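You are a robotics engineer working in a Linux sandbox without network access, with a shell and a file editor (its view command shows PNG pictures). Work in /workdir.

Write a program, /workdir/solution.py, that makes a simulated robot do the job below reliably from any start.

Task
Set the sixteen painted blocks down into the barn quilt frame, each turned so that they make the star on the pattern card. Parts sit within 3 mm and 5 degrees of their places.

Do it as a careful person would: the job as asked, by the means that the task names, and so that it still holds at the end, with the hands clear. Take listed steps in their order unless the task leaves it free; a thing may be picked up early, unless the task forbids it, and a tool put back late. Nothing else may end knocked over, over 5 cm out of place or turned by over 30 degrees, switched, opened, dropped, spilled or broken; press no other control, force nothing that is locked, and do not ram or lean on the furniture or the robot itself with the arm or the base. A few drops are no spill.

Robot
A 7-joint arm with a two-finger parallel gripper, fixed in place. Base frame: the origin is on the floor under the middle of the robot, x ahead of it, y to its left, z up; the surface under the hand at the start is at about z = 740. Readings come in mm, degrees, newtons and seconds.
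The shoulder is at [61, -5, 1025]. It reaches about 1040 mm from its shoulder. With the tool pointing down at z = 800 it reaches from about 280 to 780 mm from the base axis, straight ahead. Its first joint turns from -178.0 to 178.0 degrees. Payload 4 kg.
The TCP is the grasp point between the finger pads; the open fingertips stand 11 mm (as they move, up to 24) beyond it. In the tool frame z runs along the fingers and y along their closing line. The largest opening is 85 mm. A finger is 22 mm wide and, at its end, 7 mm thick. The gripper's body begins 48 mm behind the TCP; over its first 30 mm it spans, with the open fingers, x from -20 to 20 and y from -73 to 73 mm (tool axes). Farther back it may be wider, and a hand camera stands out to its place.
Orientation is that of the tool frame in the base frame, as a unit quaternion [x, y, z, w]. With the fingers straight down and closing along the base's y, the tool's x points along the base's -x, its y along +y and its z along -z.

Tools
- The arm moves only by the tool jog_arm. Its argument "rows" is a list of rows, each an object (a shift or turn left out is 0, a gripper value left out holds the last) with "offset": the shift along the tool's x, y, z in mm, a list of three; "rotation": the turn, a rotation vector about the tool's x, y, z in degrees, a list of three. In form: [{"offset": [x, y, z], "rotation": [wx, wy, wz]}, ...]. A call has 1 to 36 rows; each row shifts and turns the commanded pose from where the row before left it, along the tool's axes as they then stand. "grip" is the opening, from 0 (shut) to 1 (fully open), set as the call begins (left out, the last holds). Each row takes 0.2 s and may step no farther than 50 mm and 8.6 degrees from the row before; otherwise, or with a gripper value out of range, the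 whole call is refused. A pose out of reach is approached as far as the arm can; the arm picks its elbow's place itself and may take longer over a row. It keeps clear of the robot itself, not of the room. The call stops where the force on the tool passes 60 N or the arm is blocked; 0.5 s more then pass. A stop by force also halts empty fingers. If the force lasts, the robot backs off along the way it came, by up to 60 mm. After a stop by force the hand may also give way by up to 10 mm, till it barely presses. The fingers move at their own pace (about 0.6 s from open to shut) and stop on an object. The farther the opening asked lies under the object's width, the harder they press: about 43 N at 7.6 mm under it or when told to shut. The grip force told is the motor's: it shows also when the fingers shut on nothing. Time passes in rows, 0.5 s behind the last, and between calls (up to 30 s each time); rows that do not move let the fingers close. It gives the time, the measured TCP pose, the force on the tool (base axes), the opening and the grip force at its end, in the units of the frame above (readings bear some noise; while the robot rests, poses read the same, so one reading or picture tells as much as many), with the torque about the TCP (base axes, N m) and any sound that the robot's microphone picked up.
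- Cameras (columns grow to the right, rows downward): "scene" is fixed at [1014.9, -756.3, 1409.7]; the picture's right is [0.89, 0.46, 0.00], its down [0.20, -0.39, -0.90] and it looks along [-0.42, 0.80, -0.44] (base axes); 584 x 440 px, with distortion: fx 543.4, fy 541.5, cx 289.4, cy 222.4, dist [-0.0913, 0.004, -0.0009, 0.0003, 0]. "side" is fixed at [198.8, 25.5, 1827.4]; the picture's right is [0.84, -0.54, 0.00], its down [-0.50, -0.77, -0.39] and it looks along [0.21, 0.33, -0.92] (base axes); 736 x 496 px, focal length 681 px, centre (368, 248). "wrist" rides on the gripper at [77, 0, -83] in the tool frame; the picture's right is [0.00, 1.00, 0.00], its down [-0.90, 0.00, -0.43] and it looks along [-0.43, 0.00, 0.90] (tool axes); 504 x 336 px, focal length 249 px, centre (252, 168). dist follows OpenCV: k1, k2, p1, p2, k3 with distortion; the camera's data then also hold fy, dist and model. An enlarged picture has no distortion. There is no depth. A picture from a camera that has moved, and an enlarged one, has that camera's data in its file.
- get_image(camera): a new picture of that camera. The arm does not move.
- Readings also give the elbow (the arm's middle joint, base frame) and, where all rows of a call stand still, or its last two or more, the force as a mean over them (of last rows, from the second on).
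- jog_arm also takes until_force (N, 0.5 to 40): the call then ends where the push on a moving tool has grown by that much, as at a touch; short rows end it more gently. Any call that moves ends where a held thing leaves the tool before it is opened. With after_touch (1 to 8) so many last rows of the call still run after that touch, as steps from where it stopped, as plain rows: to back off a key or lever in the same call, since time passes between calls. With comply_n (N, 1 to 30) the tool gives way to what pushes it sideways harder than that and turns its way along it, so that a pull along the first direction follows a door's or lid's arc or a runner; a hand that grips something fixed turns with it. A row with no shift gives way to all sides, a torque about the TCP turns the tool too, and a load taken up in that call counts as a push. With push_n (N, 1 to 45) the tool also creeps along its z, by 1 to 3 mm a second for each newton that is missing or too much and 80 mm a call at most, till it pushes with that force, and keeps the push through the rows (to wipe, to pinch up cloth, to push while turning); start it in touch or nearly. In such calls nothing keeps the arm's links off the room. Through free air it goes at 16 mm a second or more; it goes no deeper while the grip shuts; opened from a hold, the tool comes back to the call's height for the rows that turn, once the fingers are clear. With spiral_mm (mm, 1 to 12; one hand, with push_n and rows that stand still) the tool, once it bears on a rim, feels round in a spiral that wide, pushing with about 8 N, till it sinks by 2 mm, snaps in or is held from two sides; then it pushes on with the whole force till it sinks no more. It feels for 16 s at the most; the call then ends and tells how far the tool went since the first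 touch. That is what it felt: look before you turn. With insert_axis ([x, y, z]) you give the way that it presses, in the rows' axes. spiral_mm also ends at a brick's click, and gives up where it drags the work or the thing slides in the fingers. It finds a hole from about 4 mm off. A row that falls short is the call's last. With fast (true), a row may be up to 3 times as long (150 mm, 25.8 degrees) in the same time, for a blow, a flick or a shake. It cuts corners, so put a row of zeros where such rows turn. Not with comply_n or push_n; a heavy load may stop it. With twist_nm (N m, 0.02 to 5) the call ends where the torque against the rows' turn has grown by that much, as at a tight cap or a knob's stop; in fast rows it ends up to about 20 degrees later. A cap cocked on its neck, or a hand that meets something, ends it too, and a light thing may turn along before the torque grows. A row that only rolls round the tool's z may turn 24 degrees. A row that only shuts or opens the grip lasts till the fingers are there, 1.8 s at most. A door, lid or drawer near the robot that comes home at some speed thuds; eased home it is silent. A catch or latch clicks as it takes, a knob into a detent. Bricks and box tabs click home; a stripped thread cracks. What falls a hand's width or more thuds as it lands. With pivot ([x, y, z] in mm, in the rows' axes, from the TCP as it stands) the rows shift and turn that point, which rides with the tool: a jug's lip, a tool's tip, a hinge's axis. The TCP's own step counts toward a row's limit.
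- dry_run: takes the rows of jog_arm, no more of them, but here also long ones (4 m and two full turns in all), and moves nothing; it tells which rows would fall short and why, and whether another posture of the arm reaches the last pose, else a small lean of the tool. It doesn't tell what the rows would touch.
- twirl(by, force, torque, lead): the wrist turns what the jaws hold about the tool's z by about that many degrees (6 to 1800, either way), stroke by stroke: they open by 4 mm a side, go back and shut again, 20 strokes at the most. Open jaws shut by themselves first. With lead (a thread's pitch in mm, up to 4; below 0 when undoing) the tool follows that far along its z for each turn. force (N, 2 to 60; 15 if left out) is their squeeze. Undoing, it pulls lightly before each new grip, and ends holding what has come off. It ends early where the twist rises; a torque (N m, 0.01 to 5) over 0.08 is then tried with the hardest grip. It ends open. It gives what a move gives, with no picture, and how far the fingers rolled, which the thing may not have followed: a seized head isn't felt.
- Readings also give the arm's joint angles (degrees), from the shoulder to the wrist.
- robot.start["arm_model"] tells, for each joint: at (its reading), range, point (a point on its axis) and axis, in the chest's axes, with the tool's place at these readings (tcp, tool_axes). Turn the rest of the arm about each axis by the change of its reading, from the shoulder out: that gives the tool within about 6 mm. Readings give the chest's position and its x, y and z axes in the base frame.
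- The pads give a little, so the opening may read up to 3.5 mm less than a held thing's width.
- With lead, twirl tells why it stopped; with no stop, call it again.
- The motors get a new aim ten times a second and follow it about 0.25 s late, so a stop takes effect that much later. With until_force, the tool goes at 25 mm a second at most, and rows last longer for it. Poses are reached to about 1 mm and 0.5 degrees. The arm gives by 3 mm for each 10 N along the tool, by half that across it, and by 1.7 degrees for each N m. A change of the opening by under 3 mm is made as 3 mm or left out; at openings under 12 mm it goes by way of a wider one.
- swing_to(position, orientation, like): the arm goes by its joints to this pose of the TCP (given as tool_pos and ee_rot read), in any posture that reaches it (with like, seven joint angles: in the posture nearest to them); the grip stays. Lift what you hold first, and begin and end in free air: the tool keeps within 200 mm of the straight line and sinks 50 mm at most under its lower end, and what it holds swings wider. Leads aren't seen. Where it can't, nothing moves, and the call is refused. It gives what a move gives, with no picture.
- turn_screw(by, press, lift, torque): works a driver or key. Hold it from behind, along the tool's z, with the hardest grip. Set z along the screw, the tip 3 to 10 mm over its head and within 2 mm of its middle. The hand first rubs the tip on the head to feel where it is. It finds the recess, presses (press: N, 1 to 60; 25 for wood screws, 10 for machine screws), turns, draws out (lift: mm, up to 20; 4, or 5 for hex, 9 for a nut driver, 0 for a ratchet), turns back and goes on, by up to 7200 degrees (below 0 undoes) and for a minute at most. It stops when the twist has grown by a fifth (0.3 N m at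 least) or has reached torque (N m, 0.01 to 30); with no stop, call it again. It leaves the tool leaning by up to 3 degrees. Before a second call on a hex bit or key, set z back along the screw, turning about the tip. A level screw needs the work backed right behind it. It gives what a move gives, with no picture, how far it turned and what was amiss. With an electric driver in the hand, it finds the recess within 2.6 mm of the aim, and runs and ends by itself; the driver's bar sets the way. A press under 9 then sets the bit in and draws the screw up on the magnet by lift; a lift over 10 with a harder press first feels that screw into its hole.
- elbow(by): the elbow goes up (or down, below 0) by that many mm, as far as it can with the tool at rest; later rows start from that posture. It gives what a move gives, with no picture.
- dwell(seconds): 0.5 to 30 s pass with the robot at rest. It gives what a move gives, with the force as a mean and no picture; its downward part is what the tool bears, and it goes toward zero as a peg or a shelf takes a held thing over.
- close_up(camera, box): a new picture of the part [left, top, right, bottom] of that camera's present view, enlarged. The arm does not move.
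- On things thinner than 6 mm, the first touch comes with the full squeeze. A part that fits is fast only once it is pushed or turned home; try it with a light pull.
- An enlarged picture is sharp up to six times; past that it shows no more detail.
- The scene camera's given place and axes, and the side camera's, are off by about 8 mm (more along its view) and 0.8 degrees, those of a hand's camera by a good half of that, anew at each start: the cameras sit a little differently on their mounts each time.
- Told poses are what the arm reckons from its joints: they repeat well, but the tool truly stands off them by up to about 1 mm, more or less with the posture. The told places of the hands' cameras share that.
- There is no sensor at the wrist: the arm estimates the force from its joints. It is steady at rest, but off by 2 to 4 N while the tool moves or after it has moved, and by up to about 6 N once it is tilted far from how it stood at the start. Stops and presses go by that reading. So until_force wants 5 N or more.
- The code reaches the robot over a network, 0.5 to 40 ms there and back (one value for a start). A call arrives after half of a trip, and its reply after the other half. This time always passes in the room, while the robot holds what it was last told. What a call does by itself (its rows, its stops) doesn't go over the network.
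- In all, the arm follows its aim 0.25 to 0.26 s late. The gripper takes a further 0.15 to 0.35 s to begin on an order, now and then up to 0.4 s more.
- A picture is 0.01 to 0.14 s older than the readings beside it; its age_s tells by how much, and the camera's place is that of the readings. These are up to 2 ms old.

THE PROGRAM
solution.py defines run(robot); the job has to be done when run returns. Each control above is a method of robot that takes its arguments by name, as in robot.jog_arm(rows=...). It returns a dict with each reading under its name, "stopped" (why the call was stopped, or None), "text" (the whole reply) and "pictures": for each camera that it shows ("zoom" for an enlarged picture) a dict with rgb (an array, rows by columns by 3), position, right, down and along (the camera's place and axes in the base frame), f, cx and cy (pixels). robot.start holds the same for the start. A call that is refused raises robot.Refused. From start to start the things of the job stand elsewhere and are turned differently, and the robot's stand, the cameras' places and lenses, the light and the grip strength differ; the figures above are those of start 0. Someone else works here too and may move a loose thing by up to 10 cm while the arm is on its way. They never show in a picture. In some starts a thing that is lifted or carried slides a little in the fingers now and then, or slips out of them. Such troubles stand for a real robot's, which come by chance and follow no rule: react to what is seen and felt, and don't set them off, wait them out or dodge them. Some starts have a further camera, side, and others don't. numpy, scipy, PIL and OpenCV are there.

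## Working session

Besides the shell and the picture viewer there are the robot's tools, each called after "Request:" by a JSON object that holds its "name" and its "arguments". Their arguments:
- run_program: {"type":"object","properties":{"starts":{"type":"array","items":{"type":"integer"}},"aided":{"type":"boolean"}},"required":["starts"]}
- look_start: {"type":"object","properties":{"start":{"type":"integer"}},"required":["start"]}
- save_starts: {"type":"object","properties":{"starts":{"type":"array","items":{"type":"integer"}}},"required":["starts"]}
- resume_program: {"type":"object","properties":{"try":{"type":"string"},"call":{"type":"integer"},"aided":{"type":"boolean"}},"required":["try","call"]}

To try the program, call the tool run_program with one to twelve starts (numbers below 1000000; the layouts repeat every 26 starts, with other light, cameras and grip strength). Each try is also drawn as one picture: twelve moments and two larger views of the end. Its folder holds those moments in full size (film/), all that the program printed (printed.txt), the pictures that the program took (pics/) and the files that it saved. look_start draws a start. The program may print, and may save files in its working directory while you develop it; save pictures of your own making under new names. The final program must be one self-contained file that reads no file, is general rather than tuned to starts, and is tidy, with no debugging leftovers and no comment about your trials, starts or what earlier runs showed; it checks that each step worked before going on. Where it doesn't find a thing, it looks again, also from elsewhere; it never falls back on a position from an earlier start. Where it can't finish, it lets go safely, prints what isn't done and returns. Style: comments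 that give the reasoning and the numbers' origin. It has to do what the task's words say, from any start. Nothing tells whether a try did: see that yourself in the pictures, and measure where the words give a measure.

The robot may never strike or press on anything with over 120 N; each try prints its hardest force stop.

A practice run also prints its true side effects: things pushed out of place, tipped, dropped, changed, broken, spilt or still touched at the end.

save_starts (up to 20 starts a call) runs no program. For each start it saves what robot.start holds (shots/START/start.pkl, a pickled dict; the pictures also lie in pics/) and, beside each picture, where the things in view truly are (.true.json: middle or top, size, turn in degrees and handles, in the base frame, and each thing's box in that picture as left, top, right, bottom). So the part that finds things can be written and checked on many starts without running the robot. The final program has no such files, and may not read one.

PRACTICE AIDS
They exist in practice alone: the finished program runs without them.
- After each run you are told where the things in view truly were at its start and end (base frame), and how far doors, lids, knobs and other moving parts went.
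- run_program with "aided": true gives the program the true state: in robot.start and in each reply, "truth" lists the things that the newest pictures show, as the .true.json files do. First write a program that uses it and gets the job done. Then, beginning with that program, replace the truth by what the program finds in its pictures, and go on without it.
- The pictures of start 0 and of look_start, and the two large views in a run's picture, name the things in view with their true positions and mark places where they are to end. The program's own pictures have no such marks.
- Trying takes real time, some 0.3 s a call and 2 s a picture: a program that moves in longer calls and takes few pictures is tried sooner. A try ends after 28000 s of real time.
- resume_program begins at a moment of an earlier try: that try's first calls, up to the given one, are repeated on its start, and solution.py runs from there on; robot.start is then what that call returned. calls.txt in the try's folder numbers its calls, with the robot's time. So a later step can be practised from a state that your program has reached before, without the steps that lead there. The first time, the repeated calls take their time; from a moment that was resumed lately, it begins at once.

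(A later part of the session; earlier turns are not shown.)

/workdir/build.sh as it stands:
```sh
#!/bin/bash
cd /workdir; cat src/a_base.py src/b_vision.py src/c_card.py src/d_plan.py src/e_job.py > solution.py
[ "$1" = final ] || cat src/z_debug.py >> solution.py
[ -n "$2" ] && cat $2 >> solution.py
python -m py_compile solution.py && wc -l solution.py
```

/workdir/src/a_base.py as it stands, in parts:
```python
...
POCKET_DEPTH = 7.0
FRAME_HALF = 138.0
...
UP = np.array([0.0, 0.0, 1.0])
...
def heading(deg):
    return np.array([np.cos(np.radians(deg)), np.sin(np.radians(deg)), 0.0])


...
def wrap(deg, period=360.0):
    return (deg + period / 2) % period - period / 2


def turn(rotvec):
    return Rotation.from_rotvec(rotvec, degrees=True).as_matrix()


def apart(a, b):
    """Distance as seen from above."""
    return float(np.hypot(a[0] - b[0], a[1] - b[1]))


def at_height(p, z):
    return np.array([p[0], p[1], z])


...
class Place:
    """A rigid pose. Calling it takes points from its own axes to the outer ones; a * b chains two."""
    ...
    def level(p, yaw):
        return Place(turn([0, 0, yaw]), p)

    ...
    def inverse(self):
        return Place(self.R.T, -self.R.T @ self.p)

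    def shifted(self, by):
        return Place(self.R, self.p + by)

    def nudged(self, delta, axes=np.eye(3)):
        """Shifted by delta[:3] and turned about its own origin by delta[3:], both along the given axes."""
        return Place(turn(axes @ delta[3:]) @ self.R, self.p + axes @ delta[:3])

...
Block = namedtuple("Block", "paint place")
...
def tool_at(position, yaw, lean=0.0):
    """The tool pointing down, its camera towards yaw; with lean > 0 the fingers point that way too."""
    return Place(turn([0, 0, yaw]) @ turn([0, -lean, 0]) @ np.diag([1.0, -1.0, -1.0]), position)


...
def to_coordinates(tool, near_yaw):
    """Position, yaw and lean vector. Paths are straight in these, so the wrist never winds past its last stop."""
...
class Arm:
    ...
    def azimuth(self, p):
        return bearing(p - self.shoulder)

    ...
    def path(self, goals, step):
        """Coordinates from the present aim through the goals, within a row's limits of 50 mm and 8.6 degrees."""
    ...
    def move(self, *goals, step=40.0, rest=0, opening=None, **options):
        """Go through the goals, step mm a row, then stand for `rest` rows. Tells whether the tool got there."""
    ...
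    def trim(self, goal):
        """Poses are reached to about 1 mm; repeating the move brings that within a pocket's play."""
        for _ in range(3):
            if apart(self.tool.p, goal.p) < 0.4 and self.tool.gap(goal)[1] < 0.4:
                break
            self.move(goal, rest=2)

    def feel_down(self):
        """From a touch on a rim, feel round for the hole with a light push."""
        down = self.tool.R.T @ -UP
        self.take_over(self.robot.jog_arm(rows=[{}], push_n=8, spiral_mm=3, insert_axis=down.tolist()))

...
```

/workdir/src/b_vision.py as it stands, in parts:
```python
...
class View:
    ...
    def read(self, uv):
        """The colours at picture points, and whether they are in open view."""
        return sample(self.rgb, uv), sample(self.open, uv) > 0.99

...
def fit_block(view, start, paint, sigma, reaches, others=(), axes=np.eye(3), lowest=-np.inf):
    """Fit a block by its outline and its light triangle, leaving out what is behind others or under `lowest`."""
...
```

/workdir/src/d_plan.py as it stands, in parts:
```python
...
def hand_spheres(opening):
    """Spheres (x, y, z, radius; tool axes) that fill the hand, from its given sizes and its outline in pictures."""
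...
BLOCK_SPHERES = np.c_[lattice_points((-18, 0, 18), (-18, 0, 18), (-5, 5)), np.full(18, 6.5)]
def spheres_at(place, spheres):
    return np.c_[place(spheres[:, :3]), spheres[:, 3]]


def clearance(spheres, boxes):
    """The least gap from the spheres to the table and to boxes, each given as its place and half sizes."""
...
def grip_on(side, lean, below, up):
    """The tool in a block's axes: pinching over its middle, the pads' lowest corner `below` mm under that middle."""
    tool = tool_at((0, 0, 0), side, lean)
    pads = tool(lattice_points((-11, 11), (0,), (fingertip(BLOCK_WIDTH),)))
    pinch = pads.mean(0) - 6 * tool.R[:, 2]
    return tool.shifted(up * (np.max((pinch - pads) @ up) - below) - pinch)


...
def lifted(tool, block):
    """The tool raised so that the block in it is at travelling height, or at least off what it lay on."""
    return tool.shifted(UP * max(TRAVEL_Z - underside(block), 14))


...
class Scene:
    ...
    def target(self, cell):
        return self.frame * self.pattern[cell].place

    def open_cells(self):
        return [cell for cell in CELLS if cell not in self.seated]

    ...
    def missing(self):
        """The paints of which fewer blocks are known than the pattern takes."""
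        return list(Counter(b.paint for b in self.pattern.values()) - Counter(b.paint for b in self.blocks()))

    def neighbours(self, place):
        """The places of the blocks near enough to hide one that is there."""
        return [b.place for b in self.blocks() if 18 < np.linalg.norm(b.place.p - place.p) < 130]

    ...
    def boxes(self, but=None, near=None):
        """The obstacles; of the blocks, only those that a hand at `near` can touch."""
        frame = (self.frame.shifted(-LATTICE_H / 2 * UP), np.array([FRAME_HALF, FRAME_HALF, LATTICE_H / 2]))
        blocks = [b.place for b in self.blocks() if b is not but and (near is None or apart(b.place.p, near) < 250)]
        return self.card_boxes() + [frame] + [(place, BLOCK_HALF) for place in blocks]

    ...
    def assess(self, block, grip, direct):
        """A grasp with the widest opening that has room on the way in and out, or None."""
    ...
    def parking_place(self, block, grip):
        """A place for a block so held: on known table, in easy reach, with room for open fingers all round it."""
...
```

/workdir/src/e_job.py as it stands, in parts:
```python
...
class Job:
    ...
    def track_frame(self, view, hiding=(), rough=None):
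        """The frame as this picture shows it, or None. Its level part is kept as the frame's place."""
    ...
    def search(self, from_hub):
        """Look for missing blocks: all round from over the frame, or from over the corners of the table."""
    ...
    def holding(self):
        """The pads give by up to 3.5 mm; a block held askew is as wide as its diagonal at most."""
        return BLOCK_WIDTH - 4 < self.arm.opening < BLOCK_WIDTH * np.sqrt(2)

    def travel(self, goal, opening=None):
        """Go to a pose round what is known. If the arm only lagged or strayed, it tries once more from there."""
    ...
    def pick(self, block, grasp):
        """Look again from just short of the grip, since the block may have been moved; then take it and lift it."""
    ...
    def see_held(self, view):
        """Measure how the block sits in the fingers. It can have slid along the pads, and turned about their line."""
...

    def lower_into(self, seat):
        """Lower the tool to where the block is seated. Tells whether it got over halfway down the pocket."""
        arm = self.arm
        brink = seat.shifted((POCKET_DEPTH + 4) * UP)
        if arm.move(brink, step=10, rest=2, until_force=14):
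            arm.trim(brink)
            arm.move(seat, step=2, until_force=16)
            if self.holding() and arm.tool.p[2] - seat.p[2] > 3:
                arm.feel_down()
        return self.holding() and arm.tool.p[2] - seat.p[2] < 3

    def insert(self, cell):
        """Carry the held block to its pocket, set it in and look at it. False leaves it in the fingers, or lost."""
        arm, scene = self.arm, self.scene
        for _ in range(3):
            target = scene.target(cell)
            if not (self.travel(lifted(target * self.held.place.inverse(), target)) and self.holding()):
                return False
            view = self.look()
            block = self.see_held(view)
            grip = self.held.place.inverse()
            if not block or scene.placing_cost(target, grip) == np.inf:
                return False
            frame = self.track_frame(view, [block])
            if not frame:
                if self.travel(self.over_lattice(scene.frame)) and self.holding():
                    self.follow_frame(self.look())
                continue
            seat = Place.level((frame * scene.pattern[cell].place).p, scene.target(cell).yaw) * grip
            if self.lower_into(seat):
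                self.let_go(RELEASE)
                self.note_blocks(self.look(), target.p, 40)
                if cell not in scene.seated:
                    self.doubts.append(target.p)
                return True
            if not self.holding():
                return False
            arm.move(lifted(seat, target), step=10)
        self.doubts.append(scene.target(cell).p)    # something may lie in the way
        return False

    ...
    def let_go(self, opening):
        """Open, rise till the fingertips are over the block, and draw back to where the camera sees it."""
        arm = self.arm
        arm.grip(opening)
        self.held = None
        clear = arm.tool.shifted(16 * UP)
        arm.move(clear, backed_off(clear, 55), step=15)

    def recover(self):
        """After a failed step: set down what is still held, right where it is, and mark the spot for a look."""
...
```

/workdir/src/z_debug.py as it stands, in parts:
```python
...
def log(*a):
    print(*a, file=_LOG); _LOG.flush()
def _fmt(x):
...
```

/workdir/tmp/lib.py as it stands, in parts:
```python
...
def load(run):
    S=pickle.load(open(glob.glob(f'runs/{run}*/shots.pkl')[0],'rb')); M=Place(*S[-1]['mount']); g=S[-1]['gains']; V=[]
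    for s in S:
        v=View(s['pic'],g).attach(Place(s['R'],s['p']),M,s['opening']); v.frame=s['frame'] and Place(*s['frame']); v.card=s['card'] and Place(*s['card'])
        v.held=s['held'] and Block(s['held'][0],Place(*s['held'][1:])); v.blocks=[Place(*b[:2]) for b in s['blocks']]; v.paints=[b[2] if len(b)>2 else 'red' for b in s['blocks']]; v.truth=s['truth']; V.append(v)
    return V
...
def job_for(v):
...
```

```bash
cd /workdir && grep -A12 "^> insert" runs/011_start3/dev.txt | head -60 | cut -c1-220; ls runs/011_start3; head -c 1500 runs/011_start3/calls.txt
```

```text
> insert [[0, 1]]
  move [P([470.1 456.5 823.9] y45.1 t0.3)] -> True t75 err[-0.4 -0.5 -0.8] F[1.  1.  1.4] w46.0 j[ 37  56 -25  64  23  65 -17]   
  shot 9
  see_held [] -> P([469.6 455.9 800. ] y-45.2 t0.5) red:P([ 0.  -0.1 23.1] y90.1 t0.6)DOWN 
  track_frame [[P([469.6 455.9 800. ] y-45.2 t0.5)]] -> P([427.4 371.6 760.5] y44.9 t0.0)  
  move [P([470.2 456.5 798.5] y45.0 t0.6)] -> True t77 err[-0.6  0.  -0.1] F[1.5 1.4 0.6] w46.0 j[ 37  58 -25  64  23  63 -16]   
  move [P([470.2 456.5 798.5] y45.0 t0.6)] -> True t78 err[-0.6  0.  -0. ] F[1.6 1.3 0.6] w46.0 j[ 37  58 -25  64  23  63 -16]   
  move [P([470.2 456.5 798.5] y45.0 t0.6)] -> True t80 err[ 0.3  0.3 -0.1] F[1.5 1.1 0.6] w46.0 j[ 37  58 -24  64  23  63 -17]   
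  move [P([470.2 456.5 798.5] y45.0 t0.6)] -> True t81 err[0.3 0.3 0.1] F[1.6 1.  0.8] w46.0 j[ 37  58 -24  64  23  63 -17]   
  move [P([470.2 456.5 787.5] y45.0 t0.6)] -> True t82 err[-0.2  0.4  0.5] F[0.5 0.4 0.3] w46.0 j[ 37  59 -24  65  23  62 -17]   
  grip [50.0] -> None t84 err F[ 0.6  0.4 -0.3] w49.9 j[ 37  59 -24  65  23  62 -17]   
  move [P([470.5 457.1 859. ] y45.3 t0.6)] -> True t85 err[-0.2 -0.6 -0.1] F[2.1 0.5 1. ] w49.9 j[ 37  54 -25  61  21  70 -15]   
  shot 10
--
> insert [[0, 3]]
  move [P([554.5 371.6 822.9] y45.3 t0.2)] -> True t95 err[-0.6 -0.6 -0.4] F[ 2.3 -0.4 -0.5] w46.0 j[ 26  56 -26  63  23  66  -5]   
  shot 12
  see_held [] -> P([553.9 371.2 800.1] y135.2 t0.7) green:P([ 0.2  0.  22.4] y-89.8 t0.6)DOWN 
  track_frame [[P([553.9 371.2 800.1] y135.2 t0.7)]] -> P([427.5 372.  760.7] y44.9 t0.1)  
  move [P([554.5 371.5 798.2] y45.1 t0.6)] -> True t97 err[ 0.2 -0.5 -0.1] F[2.  1.3 1.3] w46.0 j[ 25  58 -25  65  23  62  -5]   
  move [P([554.5 371.5 798.2] y45.1 t0.6)] -> True t98 err[ 0.2 -0.4 -0. ] F[2.  1.4 1.1] w46.0 j[ 25  58 -25  65  23  62  -5]   
  move [P([554.5 371.5 798.2] y45.1 t0.6)] -> True t99 err[ 0.2 -0.4 -0.1] F[1.5 0.9 0.8] w46.0 j[ 25  58 -25  65  23  62  -6]   
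  move [P([554.5 371.5 798.2] y45.1 t0.6)] -> True t100 err[-0.2  0.8 -0. ] F[1.6 0.6 0.6] w46.0 j[ 26  58 -25  65  23  62  -6]   
  move [P([554.5 371.5 787.2] y45.1 t0.6)] -> False t102 err[ 0.3 -0.2  5.5] F[-0.8 -1.8  9.4] w46.0 j[ 26  58 -25  65  24  61  -6]   
  feel_down [] -> None t105 err F[ 1.4  0.2 -0.6] w46.0 j[ 26  59 -24  64  24  62  -6] stopped in row 1: it sank and bears again, or is held from two sides; the commanded pose is now the measured one t: 105.0 | tool_pos:
  grip [50.0] -> None t106 err F[ 2.5  0.5 -0.8] w49.9 j[ 26  59 -24  64  24  62  -6]   
  move [P([554.8 371.8 858.2] y44.9 t0.6)] -> True t108 err[-0.1  0.3  0.4] F[0.2 0.2 0.3] w49.9 j[ 26  54 -25  60  22  71  -4]   
--
> insert [[0, 2]]
  move [P([509.7 410.8 823.9] y44.7 t18.0)] -> True t119 err[ 0.4  0.8 -0.7] F[2.4 0.2 1.2] w46.0 j[ 30  45 -19  90  25  31 -17]   
  shot 15
  see_held [] -> P([513.2 414.5 800.2] y44.7 t1.1) red:P([-3.1  0.1 23.2] y0.1 t17.1)DOWN 
  track_frame [[P([513.2 414.5 800.2] y44.7 t1.1)]] -> P([427.5 371.7 760.7] y45.0 t0.1)  
  move [P([509.5 411.5 798.7] y45.2 t17.1)] -> True t121 err[-0.4 -0.5 -0.2] F[0.8 1.2 0. ] w46.0 j[ 32  47 -17  90  26  29 -18]   
  move [P([509.5 411.5 798.7] y45.2 t17.1)] -> True t122 err[-0.3 -0.4  0. ] F[0.9 1.4 0.1] w46.0 j[ 32  47 -17  90  26  29 -18]   
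  move [P([509.5 411.5 798.7] y45.2 t17.1)] -> True t124 err[-0.3 -0.4 -0.1] F[1.1 1.2 0. ] w46.0 j[ 32  47 -17  90  26  29 -18]   
  move [P([509.5 411.5 798.7] y45.2 t17.1)] -> True t125 err[-0.7  0.5 -0.2] F[1.2 0.5 0.2] w46.0 j[ 32  47 -17  90  26  29 -18]   
  move [P([509.5 411.5 787.7] y45.2 t17.1)] -> True t126 err[ 0.4 -0.   0.6] F[2.4 1.1 1.5] w46.0 j[ 32  48 -17  90  26  28 -18]   
  grip [50.0] -> None t128 err F[2.2 0.9 2.4] w49.1 j[ 32  48 -17  90  26  28 -18]   
  move [P([498.2 400.3 856.5] y45.5 t17.1)] -> True t129 err[-0.6 -0.   0.5] F[ 3.   0.8 -0.3] w49.9 j[ 30  40 -20  91  23  35 -15]   
  shot 16
--
> insert [[1, 1]]
  move [P([429.  414.8 823.2] y45.2 t6.2)] -> True t142 err[-0.4  0.   0.8] F[ 2.4  0.4 -0.5] w46.0 j[ 36  52 -23  72  19  66 -16]   
  shot 18
  see_held [] -> P([427.5 413.8 801.7] y-44.7 t0.7) blue:P([ 0.8  0.  22.3] y90.1 t6.5)DOWN 
  track_frame [[P([427.5 413.8 801.7] y-44.7 t0.7)]] -> P([427.8 371.8 760.8] y45.0 t0.0)  
  move [P([429.2 415.4 798.1] y45.1 t6.5)] -> True t144 err[-0.5 -0.5 -0.2] F[ 0.9 -1.2 -0.4] w46.0 j[ 36  54 -23  72  19  63 -16]   
  move [P([429.2 415.4 798.1] y45.1 t6.5)] -> True t145 err[-0.4 -0.4 -0.1] F[ 0.9 -1.4 -0.5] w46.0 j[ 36  54 -23  72  19  63 -16]   
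  move [P([429.2 415.4 798.1] y45.1 t6.5)] -> True t146 err[-0.5 -0.4 -0.3] F[ 1.3 -0.7 -0.4] w46.0 j[ 37  54 -22  72  19  64 -16]   
  move [P([429.2 415.4 798.1] y45.1 t6.5)] -> True t148 err[-0.4 -0.4 -0.2] F[ 0.9 -1.2  0.3] w46.0 j[ 36  54 -23  72  19  63 -16]   
  move [P([429.2 415.4 787.1] y45.1 t6.5)] -> True t149 err[-0.5 -0.4  0.2] F[-0.1  0.3  0. ] w46.0 j[ 37  55 -22  73  19  62 -16]   
  grip [50.0] -> None t150 err F[ 0.   0.3 -0.1] w49.9 j[ 36  56 -22  72  19  63 -16]   
  move [P([434.  418.9 857.8] y44.9 t6.8)] -> True t152 err[-0.2  0.1  0.8] F[-0.6  0.2 -0.2] w49.9 j[ 36  51 -24  67  17  72 -14]   
  shot 19
--
> insert [[3, 2]]
  move [P([385.4 286.9 822.8] y45.0 t0.2)] -> True t161 err[ 0.2 -0.5 -0.6] F[ 1.9 -0.1 -1.1] w46.0 j[ 25  36 -23 106  21  42 -15]   
  shot 21
  see_held [] -> P([385.4 286.1 800.4] y135.0 t0.8) red:P([-0.3  0.  21.8] y-90.2 t0.7)DOWN 
calls.txt
dev.txt
film
film.png
pics
printed.txt
shots.pkl
solution.py
1 1.3 s jog_arm
2 6.8 s jog_arm
3 9.0 s swing_to
4 14.9 s swing_to
5 14.9 s get_image
6 20.9 s swing_to
7 20.9 s get_image
8 26.8 s swing_to
9 26.8 s get_image
10 30.4 s swing_to
11 30.4 s get_image
12 35.6 s swing_to
13 35.6 s get_image
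14 40.8 s swing_to
15 40.9 s get_image
16 46.1 s swing_to
17 46.1 s get_image
18 63.7 s jog_arm
19 63.7 s get_image
20 66.8 s jog_arm
21 66.8 s get_image
22 67.8 s jog_arm
23 69.7 s jog_arm
24 71.8 s jog_arm
25 72.9 s jog_arm
26 75.2 s jog_arm
27 75.2 s get_image
28 77.3 s jog_arm
29 78.4 s jog_arm
30 79.5 s jog_arm
31 80.6 s jog_arm
32 82.3 s jog_arm
33 83.5 s jog_arm
34 85.2 s jog_arm
35 85.2 s get_image
36 87.2 s jog_arm
37 87.3 s get_image
38 88.2 s jog_arm
39 90.1 s jog_arm
40 91.2 s jog_arm
41 92.4 s jog_arm
42 94.7 s jog_arm
43 94.7 s get_image
44 96.7 s jog_arm
45 97.8 s jog_arm
46 98.9 s jog_arm
47 100.1 s jog_arm
48 101.8 s jog_arm
49 105.0 s jog_arm
50 106.1 s jog_arm
51 107.8 s jog_arm
52 107.8 s get_image
53 111.2 s jog_arm
54 111.3 s get_image
55 112.2 s jog_arm
56 114.1 s jog_arm
57 115.2 s jog_arm
58 116.3 s jog_arm
59 119.4 s jog_arm
60 119.4 s get_image
61 121.4 s jog_arm
62 122.5 s jog_arm
63 123.6 s jog_arm
64 124.8 s jog_arm
65 126.5 s jog_arm
66 127.6 s jog_arm
67 129.3 s jog_arm
68 129.3 s get_image
69 132.9 s jog_arm
70 133.0 s get_image
71 134.7 s jog_arm
72 136.6 s jog_arm
73 137.7 s jog_arm
74 139.0 s jog_arm
75 142.1 s jog_arm
76 142.1 s get_image
77 144.1 s jog_arm
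78 145.3 s jog_arm
79 146.4 s jog_arm
80 147.5 s 
```

```bash
cd /workdir && cat > tmp/bias.py <<'E'
import sys,glob,re,numpy as np
np.set_printoptions(precision=1,suppress=True)
num=lambda s: np.array([float(x) for x in re.split(r'[ ,]+',s.strip())])
for run in sys.argv[1:]:
  for d in sorted(glob.glob(f'runs/{run}_*')):
    L=open(d+'/dev.txt').read().split('\n'); print(d)
    for i,l in enumerate(L):
      if 'feel_down' in l and 'sank' in l:
        m=re.search(r'P\(\[(.*?)\] y(\S+) t(\S+)\)',L[i-1]); seat=num(m.group(1)); yaw=float(m.group(2))
        e=num(re.search(r'err\[(.*?)\]',L[i-1]).group(1))
        p=num(re.search(r'tool_pos: \[(.*?)\]',l).group(1))
        c,s=np.cos(np.radians(yaw)),np.sin(np.radians(yaw)); R=np.array([[c,s,0],[-s,c,0],[0,0,1]])
        print('  seat',seat,'yaw',yaw,'t',m.group(3),'at touch',R@e,'after',R@(p-seat), re.search(r't(\d+)',l).group(1))
E
python tmp/bias.py 011 010 009 008 007 006 2>&1 | head -70; grep feel_down runs/011_start8/dev.txt | head -1
```

```text
runs/011_start1
  seat [629.5 358.6 786.7] yaw 42.8 t 0.3 at touch [-0.1 -0.4  5.8] after [-0.2 -0.1  0.3] 81
  seat [506.9 490.  787.5] yaw 42.9 t 0.5 at touch [0.5 0.5 5.3] after [-0.5 -0.6 -0.7] 232
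runs/011_start2
  seat [535.3 414.5 790.3] yaw 51.8 t 1.9 at touch [1.  0.2 5.8] after [ 0.4  0.4 -1.8] 225
  seat [572.9 463.5 787.9] yaw 51.6 t 1.3 at touch [0.  0.1 5.1] after [-0.8 -0.1 -0.8] 270
runs/011_start3
  seat [554.5 371.5 787.2] yaw 45.1 t 0.6 at touch [ 0.1 -0.4  5.5] after [-0.1 -0.3  0. ] 105
  seat [471.  287.7 787.3] yaw 45.0 t 0.5 at touch [-0.3  1.   5.7] after [-1.1  0.8  0.1] 278
runs/011_start8
  seat [412.5 346.6 787.5] yaw 46.3 t 0.8 at touch [1.1 0.5 6.3] after [-1.5 -0.3 -0.3] 98
  seat [496.5 433.1 787.2] yaw 46.5 t 1.0 at touch [0.4 0.9 6. ] after [-0.2  1.2  0.2] 157
  seat [539.9 394.7 787.9] yaw 46.7 t 0.2 at touch [-0.4 -0.6  5.6] after [-1.4 -0.1 -0.6] 178
  seat [535.2 478.7 787.2] yaw 46.6 t 0.3 at touch [-0.  -0.4  6. ] after [-1.2 -1.5 -0.3] 201
  seat [452.  473.5 785.6] yaw 46.2 t 0.4 at touch [ 0.1 -0.1  7.8] after [-1.   1.8  2.4] 222
runs/010_start14
  seat [698.2 267.3 787.2] yaw 42.6 t 1.3 at touch [ 0.1 -0.5  5.3] after [-0.6  0.3 -0.1] 102
  seat [569.  228.4 786.5] yaw 42.6 t 1.2 at touch [-0.2 -0.2  5.4] after [0.1 0.7 0.4] 161
runs/010_start8
runs/009_start0
runs/009_start14
runs/009_start5
runs/009_start8
runs/008_start13
runs/007_start13
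Traceback (most recent call last):
  File "/workdir/tmp/bias.py", line 6, in <module>
    L=open(d+'/dev.txt').read().split('\n'); print(d)
      ~~~~^^^^^^^^^^^^^^
FileNotFoundError: [Errno 2] No such file or directory: 'runs/006_start13/dev.txt'
  feel_down [] -> None t98 err F[-0.3  1.4  0.8] w45.8 j[ 27  46 -28  95  28  45 -22] stopped in row 1: it sank and bears again, or is held from two sides; the commanded pose is now the measured one t: 98.2 | tool_pos: [411.7, 345.3, 787.2] | ee_rot: [0.92, 0.392, 0.001, 0.0] | ft_force: [-0.3, 1.4, 0.8] | mean force: [-2.22, -0.85, 8.28] | wrist_torque: [-0.18, -0.39, 0.05] | gripper_width: 45.8 | grip_force: 43.2 | joint angles: [27.3, 46.5, -27.6, 95.4, 28.4, 45.0, -21.8] | elbow: [332.3, 134.0, 1315.9] | joint 
```

```bash
cd /workdir && ls runs; python - <<'E'
import pickle,glob
for d in sorted(glob.glob('runs/*/shots.pkl')):
    S=pickle.load(open(d,'rb')); print(d,len(S),sum(s['truth'] is not None for s in S))
E
head -c 900 shots/0/pics/*wrist.true.json; cat tmp/rect.py | head -30
```

```text
004_start0
005_start0
006_start13
006_start16
006_start5
006_start8
007_start13
008_start13
009_start0
009_start14
009_start5
009_start8
010_start14
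010_start8
011_start1
011_start2
011_start3
011_start8
runs/007_start13/shots.pkl 11 0
runs/008_start13/shots.pkl 67 0
runs/009_start0/shots.pkl 70 0
runs/009_start14/shots.pkl 182 0
runs/009_start5/shots.pkl 210 0
runs/009_start8/shots.pkl 182 0
runs/010_start14/shots.pkl 127 0
runs/010_start8/shots.pkl 7 0
runs/011_start1/shots.pkl 59 0
runs/011_start2/shots.pkl 65 0
runs/011_start3/shots.pkl 58 0
runs/011_start8/shots.pkl 62 0
{"time_s": 0.0, "things": [{"name": "barn quilt frame", "centre": [502.0, 377.0, 750.0], "size": [276.0, 276.0, 21.0], "yaw": -48.0, "tilt": 0, "foot_top_z": [740.0, 761.0], "box": [205, 0, 504, 245]}, {"name": "quilt block", "centre": [569.0, 155.0, 751.0], "size": [46.0, 46.0, 22.0], "yaw": 149.0, "tilt": 0, "foot_top_z": [740.0, 762.0], "box": [168, 148, 214, 194]}, {"name": "quilt block", "centre": [716.0, 267.0, 751.0], "size": [46.0, 46.0, 22.0], "yaw": 57.0, "tilt": 0, "foot_top_z": [740.0, 762.0], "box": [249, 231, 287, 268]}, {"name": "quilt block", "centre": [262.0, 407.0, 751.0], "size": [46.0, 46.0, 22.0], "yaw": -143.0, "tilt": 0, "foot_top_z": [740.0, 762.0]}, {"name": "quilt block", "centre": [470.0, 140.0, 751.0], "size": [46.0, 46.0, 22.0], "yaw": -27.0, "tilt": 0, "foot_top_z": [740.0, 762.0], "box": [144, 73, 195, 126]}, {"name": "quilt block", "centre": [237.0, 694.0,import pickle, json, numpy as np, cv2
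def proj(p,X):
    d=X-p['position']; x=d@p['right']; y=d@p['down']; z=d@p['along']
    x=x/z;y=y/z
    if 'dist' in p:
        k1,k2,p1,p2,k3=p['dist']; r2=x*x+y*y; k=1+k1*r2+k2*r2**2+k3*r2**3
        x,y=x*k+2*p1*x*y+p2*(r2+2*x*x),y*k+p1*(r2+2*y*y)+2*p2*x*y
    return np.stack([p['cx']+p['f']*x,p['cy']+p.get('fy',p['f'])*y],-1)
def truth(i):
    s=pickle.load(open(f'shots/{i}/start.pkl','rb'));allt={}
    for c in s['pictures']:
        for t in json.load(open(f'shots/{i}/pics/000_{c}.true.json'))['things']:
            allt[(t['name'],tuple(t['centre']))]=t
    return s,[t for t in allt.values() if 'frame' in t['name']][0],[t for t in allt.values() if 'block' in t['name']]
if __name__=='__main__':
  T=[]
  for i in [0,5,12,13,8,14,2,9,19]:
    s,fr,bl=truth(i)
    c=np.array(fr['centre'][:2]); az=np.degrees(np.arctan2(c[1],c[0]))
    a=fr['yaw']+90*np.round((az-fr['yaw'])/90); a=np.radians(a)
    fw=np.array([np.cos(a),np.sin(a)]); rt=np.array([fw[1],-fw[0]])
    u,v=np.meshgrid(np.arange(-700,700,2.4),np.arange(500,-700,-2.4))
    X=np.concatenate([c+u[...,None]*rt+v[...,None]*fw,np.full(u.shape+(1,),740.)],-1)
    p=s['pictures']['side']; m=proj(p,X).astype(np.float32)
    im=cv2.remap(p['rgb'],m[...,0],m[...,1],cv2.INTER_LINEAR)
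    def px(q): q=np.array(q)-c; return (int((q@rt+700)/2.4),int((500-q@fw)/2.4))
    cv2.circle(im,px([60,0]),5,(255,0,255),-1);cv2.circle(im,px([60,0]),int(730/2.4),(255,0,255),1)
    for b in bl: cv2.circle(im,px(b['centre'][:2]),2,(0,255,255),-1)
    cv2.putText(im,str(i),(5,20),0,.7,(255,255,0),2)
    T.append(im)
```

```bash
cd /workdir && cat > tmp/bias2.py <<'E'
import sys,re; sys.path.insert(0,'tmp')
exec(open('tmp/lib.py').read())
num=lambda s: np.array([float(x) for x in re.split(r'[ ,]+',s.strip())])
for run in sys.argv[1:]:
    V=load(run); L=open(glob.glob(f'runs/{run}*/dev.txt')[0]).read().split('\n')
    rows=[]
    for i,l in enumerate(L):
        if l.startswith('> insert'):
            j=next(k for k in range(i,len(L)) if L[k].startswith('  insert'))
            shots=[int(x.split()[1]) for x in L[i:j] if x.startswith('  shot')]
            if len(shots)!=2 or 'True' not in L[j]: continue
            cell=tuple(int(x) for x in re.findall(r'\d',l))
            a,b=V[shots[0]],V[shots[1]]
            job=job_for(a); job.held=a.held; blk=job.see_held(a); fa=job.track_frame(a,[blk])
            sp=[x for x in L[i:j] if 'feel_down' in x]
            mv=[x for x in L[i:j] if x.startswith('  move')][-2]
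            seat=num(re.search(r'P\(\[(.*?)\]',mv).group(1)); e=num(re.search(r'err\[(.*?)\]',mv).group(1))
            if sp: e=num(re.search(r'tool_pos: \[(.*?)\]',sp[0]).group(1))-seat
            pa=(fa*job.scene.pattern[cell].place).p
            jb=job_for(b); paint,t=jb.scene.pattern[cell].paint,jb.scene.target(cell)
            fb=jb.track_frame(b,[t]); 
            if fb is None: continue
            t=fb*jb.scene.pattern[cell].place
            f=fit_block(b,t,paint,(4,4,0.1,0.1,0.1,5),(4,2,1.5),jb.scene.neighbours(t),lowest=fb.p[2]+2)
            R=turn([0,0,to_coordinates(a.tool,0)[3]])
            g=(V[7].frame*jb.scene.pattern[cell].place).p
            rows.append([bool(sp),*(e@R),*((pa-g)@R),*((t.p-g)@R),*((f.place.p-t.p)@R)[:2],*((f.place.p-pa-e)@R)[:2]])
    rows=np.array(rows); print(run,len(rows),' sp | err | pocket before-global | pocket after-global | block-pocket after | block after - predicted')
    print(rows.mean(0)); print(rows.std(0))
E
python tmp/bias2.py 011_start8 011_start1 011_start2 011_start3 010_start14
```

```text
011_start8 15  sp | err | pocket before-global | pocket after-global | block-pocket after | block after - predicted
[ 0.33 -0.4   0.11  0.33  0.19 -0.25  0.02 -0.14 -0.11 -0.35 -0.06  0.11  0.    0.14]
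[0.47 0.58 0.69 0.69 0.38 0.75 0.48 0.37 0.36 0.3  0.3  0.27 0.47 0.27]
011_start1 15  sp | err | pocket before-global | pocket after-global | block-pocket after | block after - predicted
[ 0.2  -0.4  -0.16  0.27 -0.16  0.2   0.04 -0.17  0.1   0.05 -0.16  0.06  0.23  0.13]
[0.4  1.07 0.44 0.36 0.55 0.98 0.2  1.11 1.04 0.23 0.3  0.33 0.33 0.24]
011_start2 15  sp | err | pocket before-global | pocket after-global | block-pocket after | block after - predicted
[ 0.2  -0.22 -0.16  0.36 -0.16  0.48 -0.27 -0.05  0.35 -0.24  0.14 -0.01  0.48  0.02]
[0.4  0.38 0.81 1.08 0.79 0.7  0.26 0.85 0.78 0.18 0.27 0.2  0.4  0.22]
011_start3 16  sp | err | pocket before-global | pocket after-global | block-pocket after | block after - predicted
[ 0.12 -0.12  0.08  0.41 -0.01 -0.18 -0.21 -0.03 -0.13 -0.15  0.13  0.12  0.23  0.09]
[0.33 0.41 0.3  0.33 0.35 0.18 0.16 0.2  0.15 0.26 0.36 0.27 0.29 0.23]
010_start14 16  sp | err | pocket before-global | pocket after-global | block-pocket after | block after - predicted
[ 0.12 -0.17  0.17  0.52 -0.29 -0.29 -0.52 -0.27 -0.33 -0.44  0.18  0.16  0.36 -0.06]
[0.33 0.26 0.24 0.57 0.5  0.33 0.23 0.43 0.38 0.22 0.48 0.34 0.58 0.37]
```

```bash
cd /workdir && python - <<'E'
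import re
p='src/e_job.py'; s=open(p).read()
old=s[s.index("    def lower_into(self, seat):"):s.index("    def insert(self, cell):")]
new='''    def lower_into(self, seat):
        """Lower the tool to where the block is seated. Tells whether it got past the rim, which holds it 5 to 7 mm up."""
        arm = self.arm

        def past_rim():
            return arm.tool.p[2] - seat.p[2] < 4

        brink = seat.shifted((POCKET_DEPTH + 4) * UP)
        if arm.move(brink, step=10, rest=2, until_force=14):
            arm.trim(brink)
            arm.move(seat, step=2, until_force=16)
            if self.holding() and not past_rim():
                arm.feel_down()
        return self.holding() and past_rim()

'''
s=s.replace(old,new); open(p,'w').write(s)
E
cat > tmp/sab.py <<'E'

# ======== saboteur (development only): puts blocks into awkward states so that the recovery can be practised
def _sab_pick(job, lean, rng):
    sc = job.scene
    for b in sorted(sc.loose, key=lambda b: abs(apart(b.place.p, job.arm.shoulder) - 560) + rng.uniform(0, 60)):
        if b.place.tilt > 5: continue
        gs = [g for side in range(0, 360, 90) if (g := sc.assess(b, grip_on(side, lean, 7 if lean else 0, UP), False)) and g.cost < 16]
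        if gs:
            if job.pick(b, min(gs, key=lambda g: g.cost)): return True
            if job.held: job.recover()
            return False
    return False
def _sab_drop(job, spot, lean, roll, gap=2):
    sc, arm = job.scene, job.arm
    tool = tool_at(spot, arm.azimuth(spot) + roll, lean); tool = tool.shifted(at_height(spot, 750) - (tool * job.held.place).p)
    while min(clearance(spheres_at(tool, hand_spheres(70)), sc.boxes()) - 2, clearance(spheres_at(tool * job.held.place, BLOCK_SPHERES), sc.boxes()) - gap) < 0: tool = tool.shifted(UP)
    if not (job.travel(lifted(tool, tool * job.held.place)) and job.holding() and arm.move(tool, step=10)): return
    log('SAB drop', _fmt(tool * job.held.place), (tool * job.held.place).tilt)
    job.let_go(70); job.doubts.append(spot)
def _free_spot(job):
    sc = job.scene
    b = Block('red', Place.level(at_height(job.arm.tool.p, 751), 0)); p = sc.parking_place(b, grip_on(0, 0, 7, UP))
    return p.p
def _sabotage(job, kind, rng):
    sc = job.scene; log('SAB', kind)
    if kind == 'frame':
        sc.frame = sc.frame.nudged(np.array([*(heading(rng.uniform(0, 360)) * rng.uniform(30, 90)), 0, 0, rng.uniform(-15, 15)])); log('SAB frame', _fmt(sc.frame)); return
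    if kind == 'lose':
        b = sc.loose.pop(rng.integers(len(sc.loose))); log('SAB lose', _fmt(b)); return
    if not _sab_pick(job, 54 if kind in ('side', 'flip', 'side_pocket', 'flip_frame') else 0, rng): log('SAB no pick'); return
    cells = sc.open_cells(); cell = cells[rng.integers(len(cells))]; c = sc.target(cell).p
    rel = wrap(sc.frame.yaw - job.arm.azimuth(c), 90)
    if kind == 'side': _sab_drop(job, _free_spot(job), -30, rng.uniform(-40, 40))
    if kind == 'flip': _sab_drop(job, _free_spot(job), -75, rng.uniform(-20, 20))
    if kind == 'side_pocket': _sab_drop(job, c, -32, rel)
    if kind == 'flip_frame': _sab_drop(job, c, -70, rng.uniform(-20, 20))
    if kind == 'rim': _sab_drop(job, c + heading(sc.frame.yaw + 90 * rng.integers(4)) * rng.uniform(2.5, 6), 0, rel)
    if kind == 'askew': _sab_drop(job, c + rng.uniform(-25, 25, 3), 0, rng.uniform(-45, 45), 14)
    if kind == 'edge':
        s = min((sc.frame(heading(90 * k) * (FRAME_HALF + rng.uniform(-2, 10)) + heading(90 * k + 90) * rng.uniform(-100, 100)) for k in range(4)), key=lambda p: abs(apart(p, job.arm.shoulder) - 520))
        _sab_drop(job, s, 0, rng.uniform(-45, 45), 28)
    if kind == 'onblock':
        b = min(sc.loose, key=lambda b: abs(apart(b.place.p, job.arm.shoulder) - 520))
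        _sab_drop(job, b.place.p + heading(rng.uniform(0, 360)) * rng.uniform(15, 35), 0, rng.uniform(-45, 45), 28)
    if kind == 'wrong':
        job.travel(lifted(sc.target(cell) * job.held.place.inverse(), sc.target(cell)))
        tool = tool_at(c, job.arm.azimuth(c) + rel); right = sc.pattern[cell]
        yaw = wrap((tool * job.held.place).yaw - sc.frame.yaw); yaw = 90 * round(yaw / 90)
        sc.pattern[cell] = Block(job.held.paint, Place.level(right.place.p, yaw)); job.insert(cell)
        sc.pattern[cell] = right; sc.seated.discard(cell); job.doubts.append(c); log('SAB wrong', cell, yaw, _fmt(right))
    if job.held: job.recover()
_hn = Job.handle_next
def _hn2(self):
    if not hasattr(self, 'plan'):
        import os, re
        seed = int(self.robot.start['pictures']['wrist']['rgb'].sum()); self.rng = np.random.default_rng(seed)
        x = self.robot.start['tool_pos']; self.plan = list(SAB_PLAN(self.rng)); log('SAB plan', self.plan)
    if self.plan and len(self.scene.seated) >= self.plan[0][0] and not self.scene.missing() and self.scene.loose:
        _sabotage(self, self.plan.pop(0)[1], self.rng); return True
    return _hn(self)
Job.handle_next = _hn2
E
cat tmp/sab.py > tmp/x.py; echo "SAB_PLAN = lambda r: zip((2, 5, 8, 11), r.permutation(['side', 'rim', 'edge', 'askew']))" >> tmp/x.py; ./build.sh dev tmp/x.py
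```

```text
1628 solution.py
```

Request:
{"name": "run_program", "arguments": {"starts": [4,6,7]}}

```text
start 4: the program ran to its end; ended at 604 s after 374 calls; force stops 0; side effects: none; picture: runs/012_start4/film.png
truly, at the start (base frame, mm): barn quilt frame middle [471.0, 368.0, 750.0], turned -47.0 degrees; quilt block middle [631.0, 231.0, 751.0], turned 0.0 degrees; quilt block middle [596.0, 110.0, 751.0], turned -138.0 degrees; quilt block middle [61.0, 475.0, 751.0], turned 14.0 degrees; quilt block middle [736.0, 173.0, 751.0], turned -172.0 degrees; quilt block middle [297.0, 511.0, 751.0], turned -146.0 degrees; quilt block middle [250.0, 452.0, 751.0], turned 159.0 degrees; quilt block middle [467.0, 76.0, 751.0], turned 93.0 degrees; quilt block middle [346.0, 580.0, 751.0], turned 147.0 degrees; quilt block middle [674.0, -18.0, 751.0], turned 128.0 degrees; quilt block middle [560.0, -12.0, 751.0], turned -9.0 degrees; quilt block middle [821.0, 263.0, 751.0], turned -91.0 degrees; quilt block middle [204.0, 358.0, 751.0], turned 8.0 degrees; quilt block middle [407.0, 656.0, 751.0], turned -10.0 degrees; quilt block middle [182.0, 568.0, 751.0], turned 131.0 degrees; quilt block middle [244.0, 612.0, 751.0], turned -179.0 degrees
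truly, at the end (base frame, mm): barn quilt frame middle [472.0, 368.0, 750.0], turned -47.0 degrees; quilt block middle [471.0, 326.0, 765.0], turned -47.0 degrees; quilt block middle [473.0, 410.0, 765.0], turned 133.0 degrees; quilt block middle [514.0, 366.0, 765.0], turned 43.0 degrees; quilt block middle [429.0, 370.0, 765.0], turned -137.0 degrees; quilt block middle [511.0, 281.0, 765.0], turned 133.0 degrees; quilt block middle [555.0, 323.0, 765.0], turned 43.0 degrees; quilt block middle [517.0, 451.0, 765.0], turned 133.0 degrees; quilt block middle [388.0, 414.0, 765.0], turned -137.0 degrees; quilt block middle [386.0, 328.0, 765.0], turned 43.0 degrees; quilt block middle [427.0, 285.0, 765.0], turned -47.0 degrees; quilt block middle [558.0, 408.0, 765.0], turned -137.0 degrees; quilt block middle [432.0, 455.0, 765.0], turned -47.0 degrees; quilt block middle [344.0, 371.0, 765.0], turned 133.0 degrees; quilt block middle [476.0, 495.0, 765.0], turned 44.0 degrees; quilt block middle [599.0, 364.0, 765.0], turned -47.0 degrees
seated 16 loose 0 t 604.0 shots 82

start 6: the program ran to its end; ended at 591 s after 391 calls; force stops 0; side effects: none; picture: runs/012_start6/film.png
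truly, at the start (base frame, mm): barn quilt frame middle [457.0, 281.0, 750.0], turned -43.0 degrees; quilt block middle [792.0, 50.0, 751.0], turned 47.0 degrees; quilt block middle [370.0, 75.0, 751.0], turned -37.0 degrees; quilt block middle [320.0, 157.0, 751.0], turned -53.0 degrees; quilt block middle [488.0, 21.0, 751.0], turned -56.0 degrees; quilt block middle [239.0, 477.0, 751.0], turned 65.0 degrees; quilt block middle [218.0, 312.0, 751.0], turned -24.0 degrees; quilt block middle [665.0, -79.0, 751.0], turned -76.0 degrees; quilt block middle [135.0, 409.0, 751.0], turned 3.0 degrees; quilt block middle [718.0, 209.0, 751.0], turned -38.0 degrees; quilt block middle [836.0, 222.0, 751.0], turned -102.0 degrees; quilt block middle [683.0, 81.0, 751.0], turned 1.0 degrees; quilt block middle [281.0, 417.0, 751.0], turned -133.0 degrees; quilt block middle [352.0, 493.0, 751.0], turned 5.0 degrees; quilt block middle [429.0, 606.0, 751.0], turned 113.0 degrees; quilt block middle [282.0, 594.0, 751.0], turned 81.0 degrees
truly, at the end (base frame, mm): barn quilt frame middle [457.0, 281.0, 750.0], turned -43.0 degrees; quilt block middle [456.0, 323.0, 765.0], turned 137.0 degrees; quilt block middle [499.0, 281.0, 765.0], turned 47.0 degrees; quilt block middle [415.0, 279.0, 765.0], turned -133.0 degrees; quilt block middle [457.0, 238.0, 765.0], turned -43.0 degrees; quilt block middle [543.0, 241.0, 765.0], turned 47.0 degrees; quilt block middle [412.0, 365.0, 765.0], turned -43.0 degrees; quilt block middle [371.0, 321.0, 765.0], turned -133.0 degrees; quilt block middle [372.0, 236.0, 765.0], turned 47.0 degrees; quilt block middle [416.0, 194.0, 765.0], turned -43.0 degrees; quilt block middle [540.0, 325.0, 765.0], turned -133.0 degrees; quilt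 block middle [502.0, 197.0, 765.0], turned 137.0 degrees; quilt block middle [497.0, 366.0, 765.0], turned 136.0 degrees; quilt block middle [584.0, 284.0, 765.0], turned -43.0 degrees; quilt block middle [329.0, 277.0, 765.0], turned 136.0 degrees; quilt block middle [453.0, 408.0, 765.0], turned 47.0 degrees
seated 16 loose 0 t 591.0 shots 84

start 7: the program ran to its end; ended at 573 s after 367 calls; force stops 0; side effects: none; picture: runs/012_start7/film.png
truly, at the start (base frame, mm): barn quilt frame middle [453.0, 333.0, 750.0], turned -45.0 degrees; quilt block middle [441.0, 59.0, 751.0], turned 53.0 degrees; quilt block middle [621.0, 225.0, 751.0], turned -21.0 degrees; quilt block middle [359.0, 155.0, 751.0], turned 75.0 degrees; quilt block middle [518.0, 26.0, 751.0], turned -49.0 degrees; quilt block middle [379.0, 738.0, 751.0], turned -61.0 degrees; quilt block middle [379.0, 546.0, 751.0], turned -105.0 degrees; quilt block middle [592.0, 134.0, 751.0], turned 116.0 degrees; quilt block middle [119.0, 543.0, 751.0], turned -60.0 degrees; quilt block middle [656.0, 19.0, 751.0], turned 92.0 degrees; quilt block middle [768.0, 73.0, 751.0], turned -11.0 degrees; quilt block middle [763.0, 180.0, 751.0], turned 102.0 degrees; quilt block middle [302.0, 479.0, 751.0], turned -15.0 degrees; quilt block middle [218.0, 573.0, 751.0], turned -61.0 degrees; quilt block middle [185.0, 478.0, 751.0], turned -112.0 degrees; quilt block middle [131.0, 400.0, 751.0], turned -109.0 degrees
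truly, at the end (base frame, mm): barn quilt frame middle [452.0, 333.0, 750.0], turned -45.0 degrees; quilt block middle [495.0, 333.0, 765.0], turned 45.0 degrees; quilt block middle [410.0, 333.0, 765.0], turned -135.0 degrees; quilt block middle [453.0, 376.0, 765.0], turned 135.0 degrees; quilt block middle [452.0, 290.0, 765.0], turned -45.0 degrees; quilt block middle [410.0, 248.0, 765.0], turned -45.0 degrees; quilt block middle [537.0, 376.0, 765.0], turned -135.0 degrees; quilt block middle [495.0, 419.0, 765.0], turned 135.0 degrees; quilt block middle [367.0, 291.0, 765.0], turned 45.0 degrees; quilt block middle [368.0, 375.0, 765.0], turned -135.0 degrees; quilt block middle [495.0, 248.0, 765.0], turned 135.0 degrees; quilt block middle [537.0, 290.0, 765.0], turned 45.0 degrees; quilt block middle [409.0, 418.0, 765.0], turned -45.0 degrees; quilt block middle [453.0, 460.0, 765.0], turned 45.0 degrees; quilt block middle [325.0, 334.0, 765.0], turned 135.0 degrees; quilt block middle [453.0, 205.0, 765.0], turned -135.0 degrees
seated 16 loose 0 t 573.4 shots 81
```

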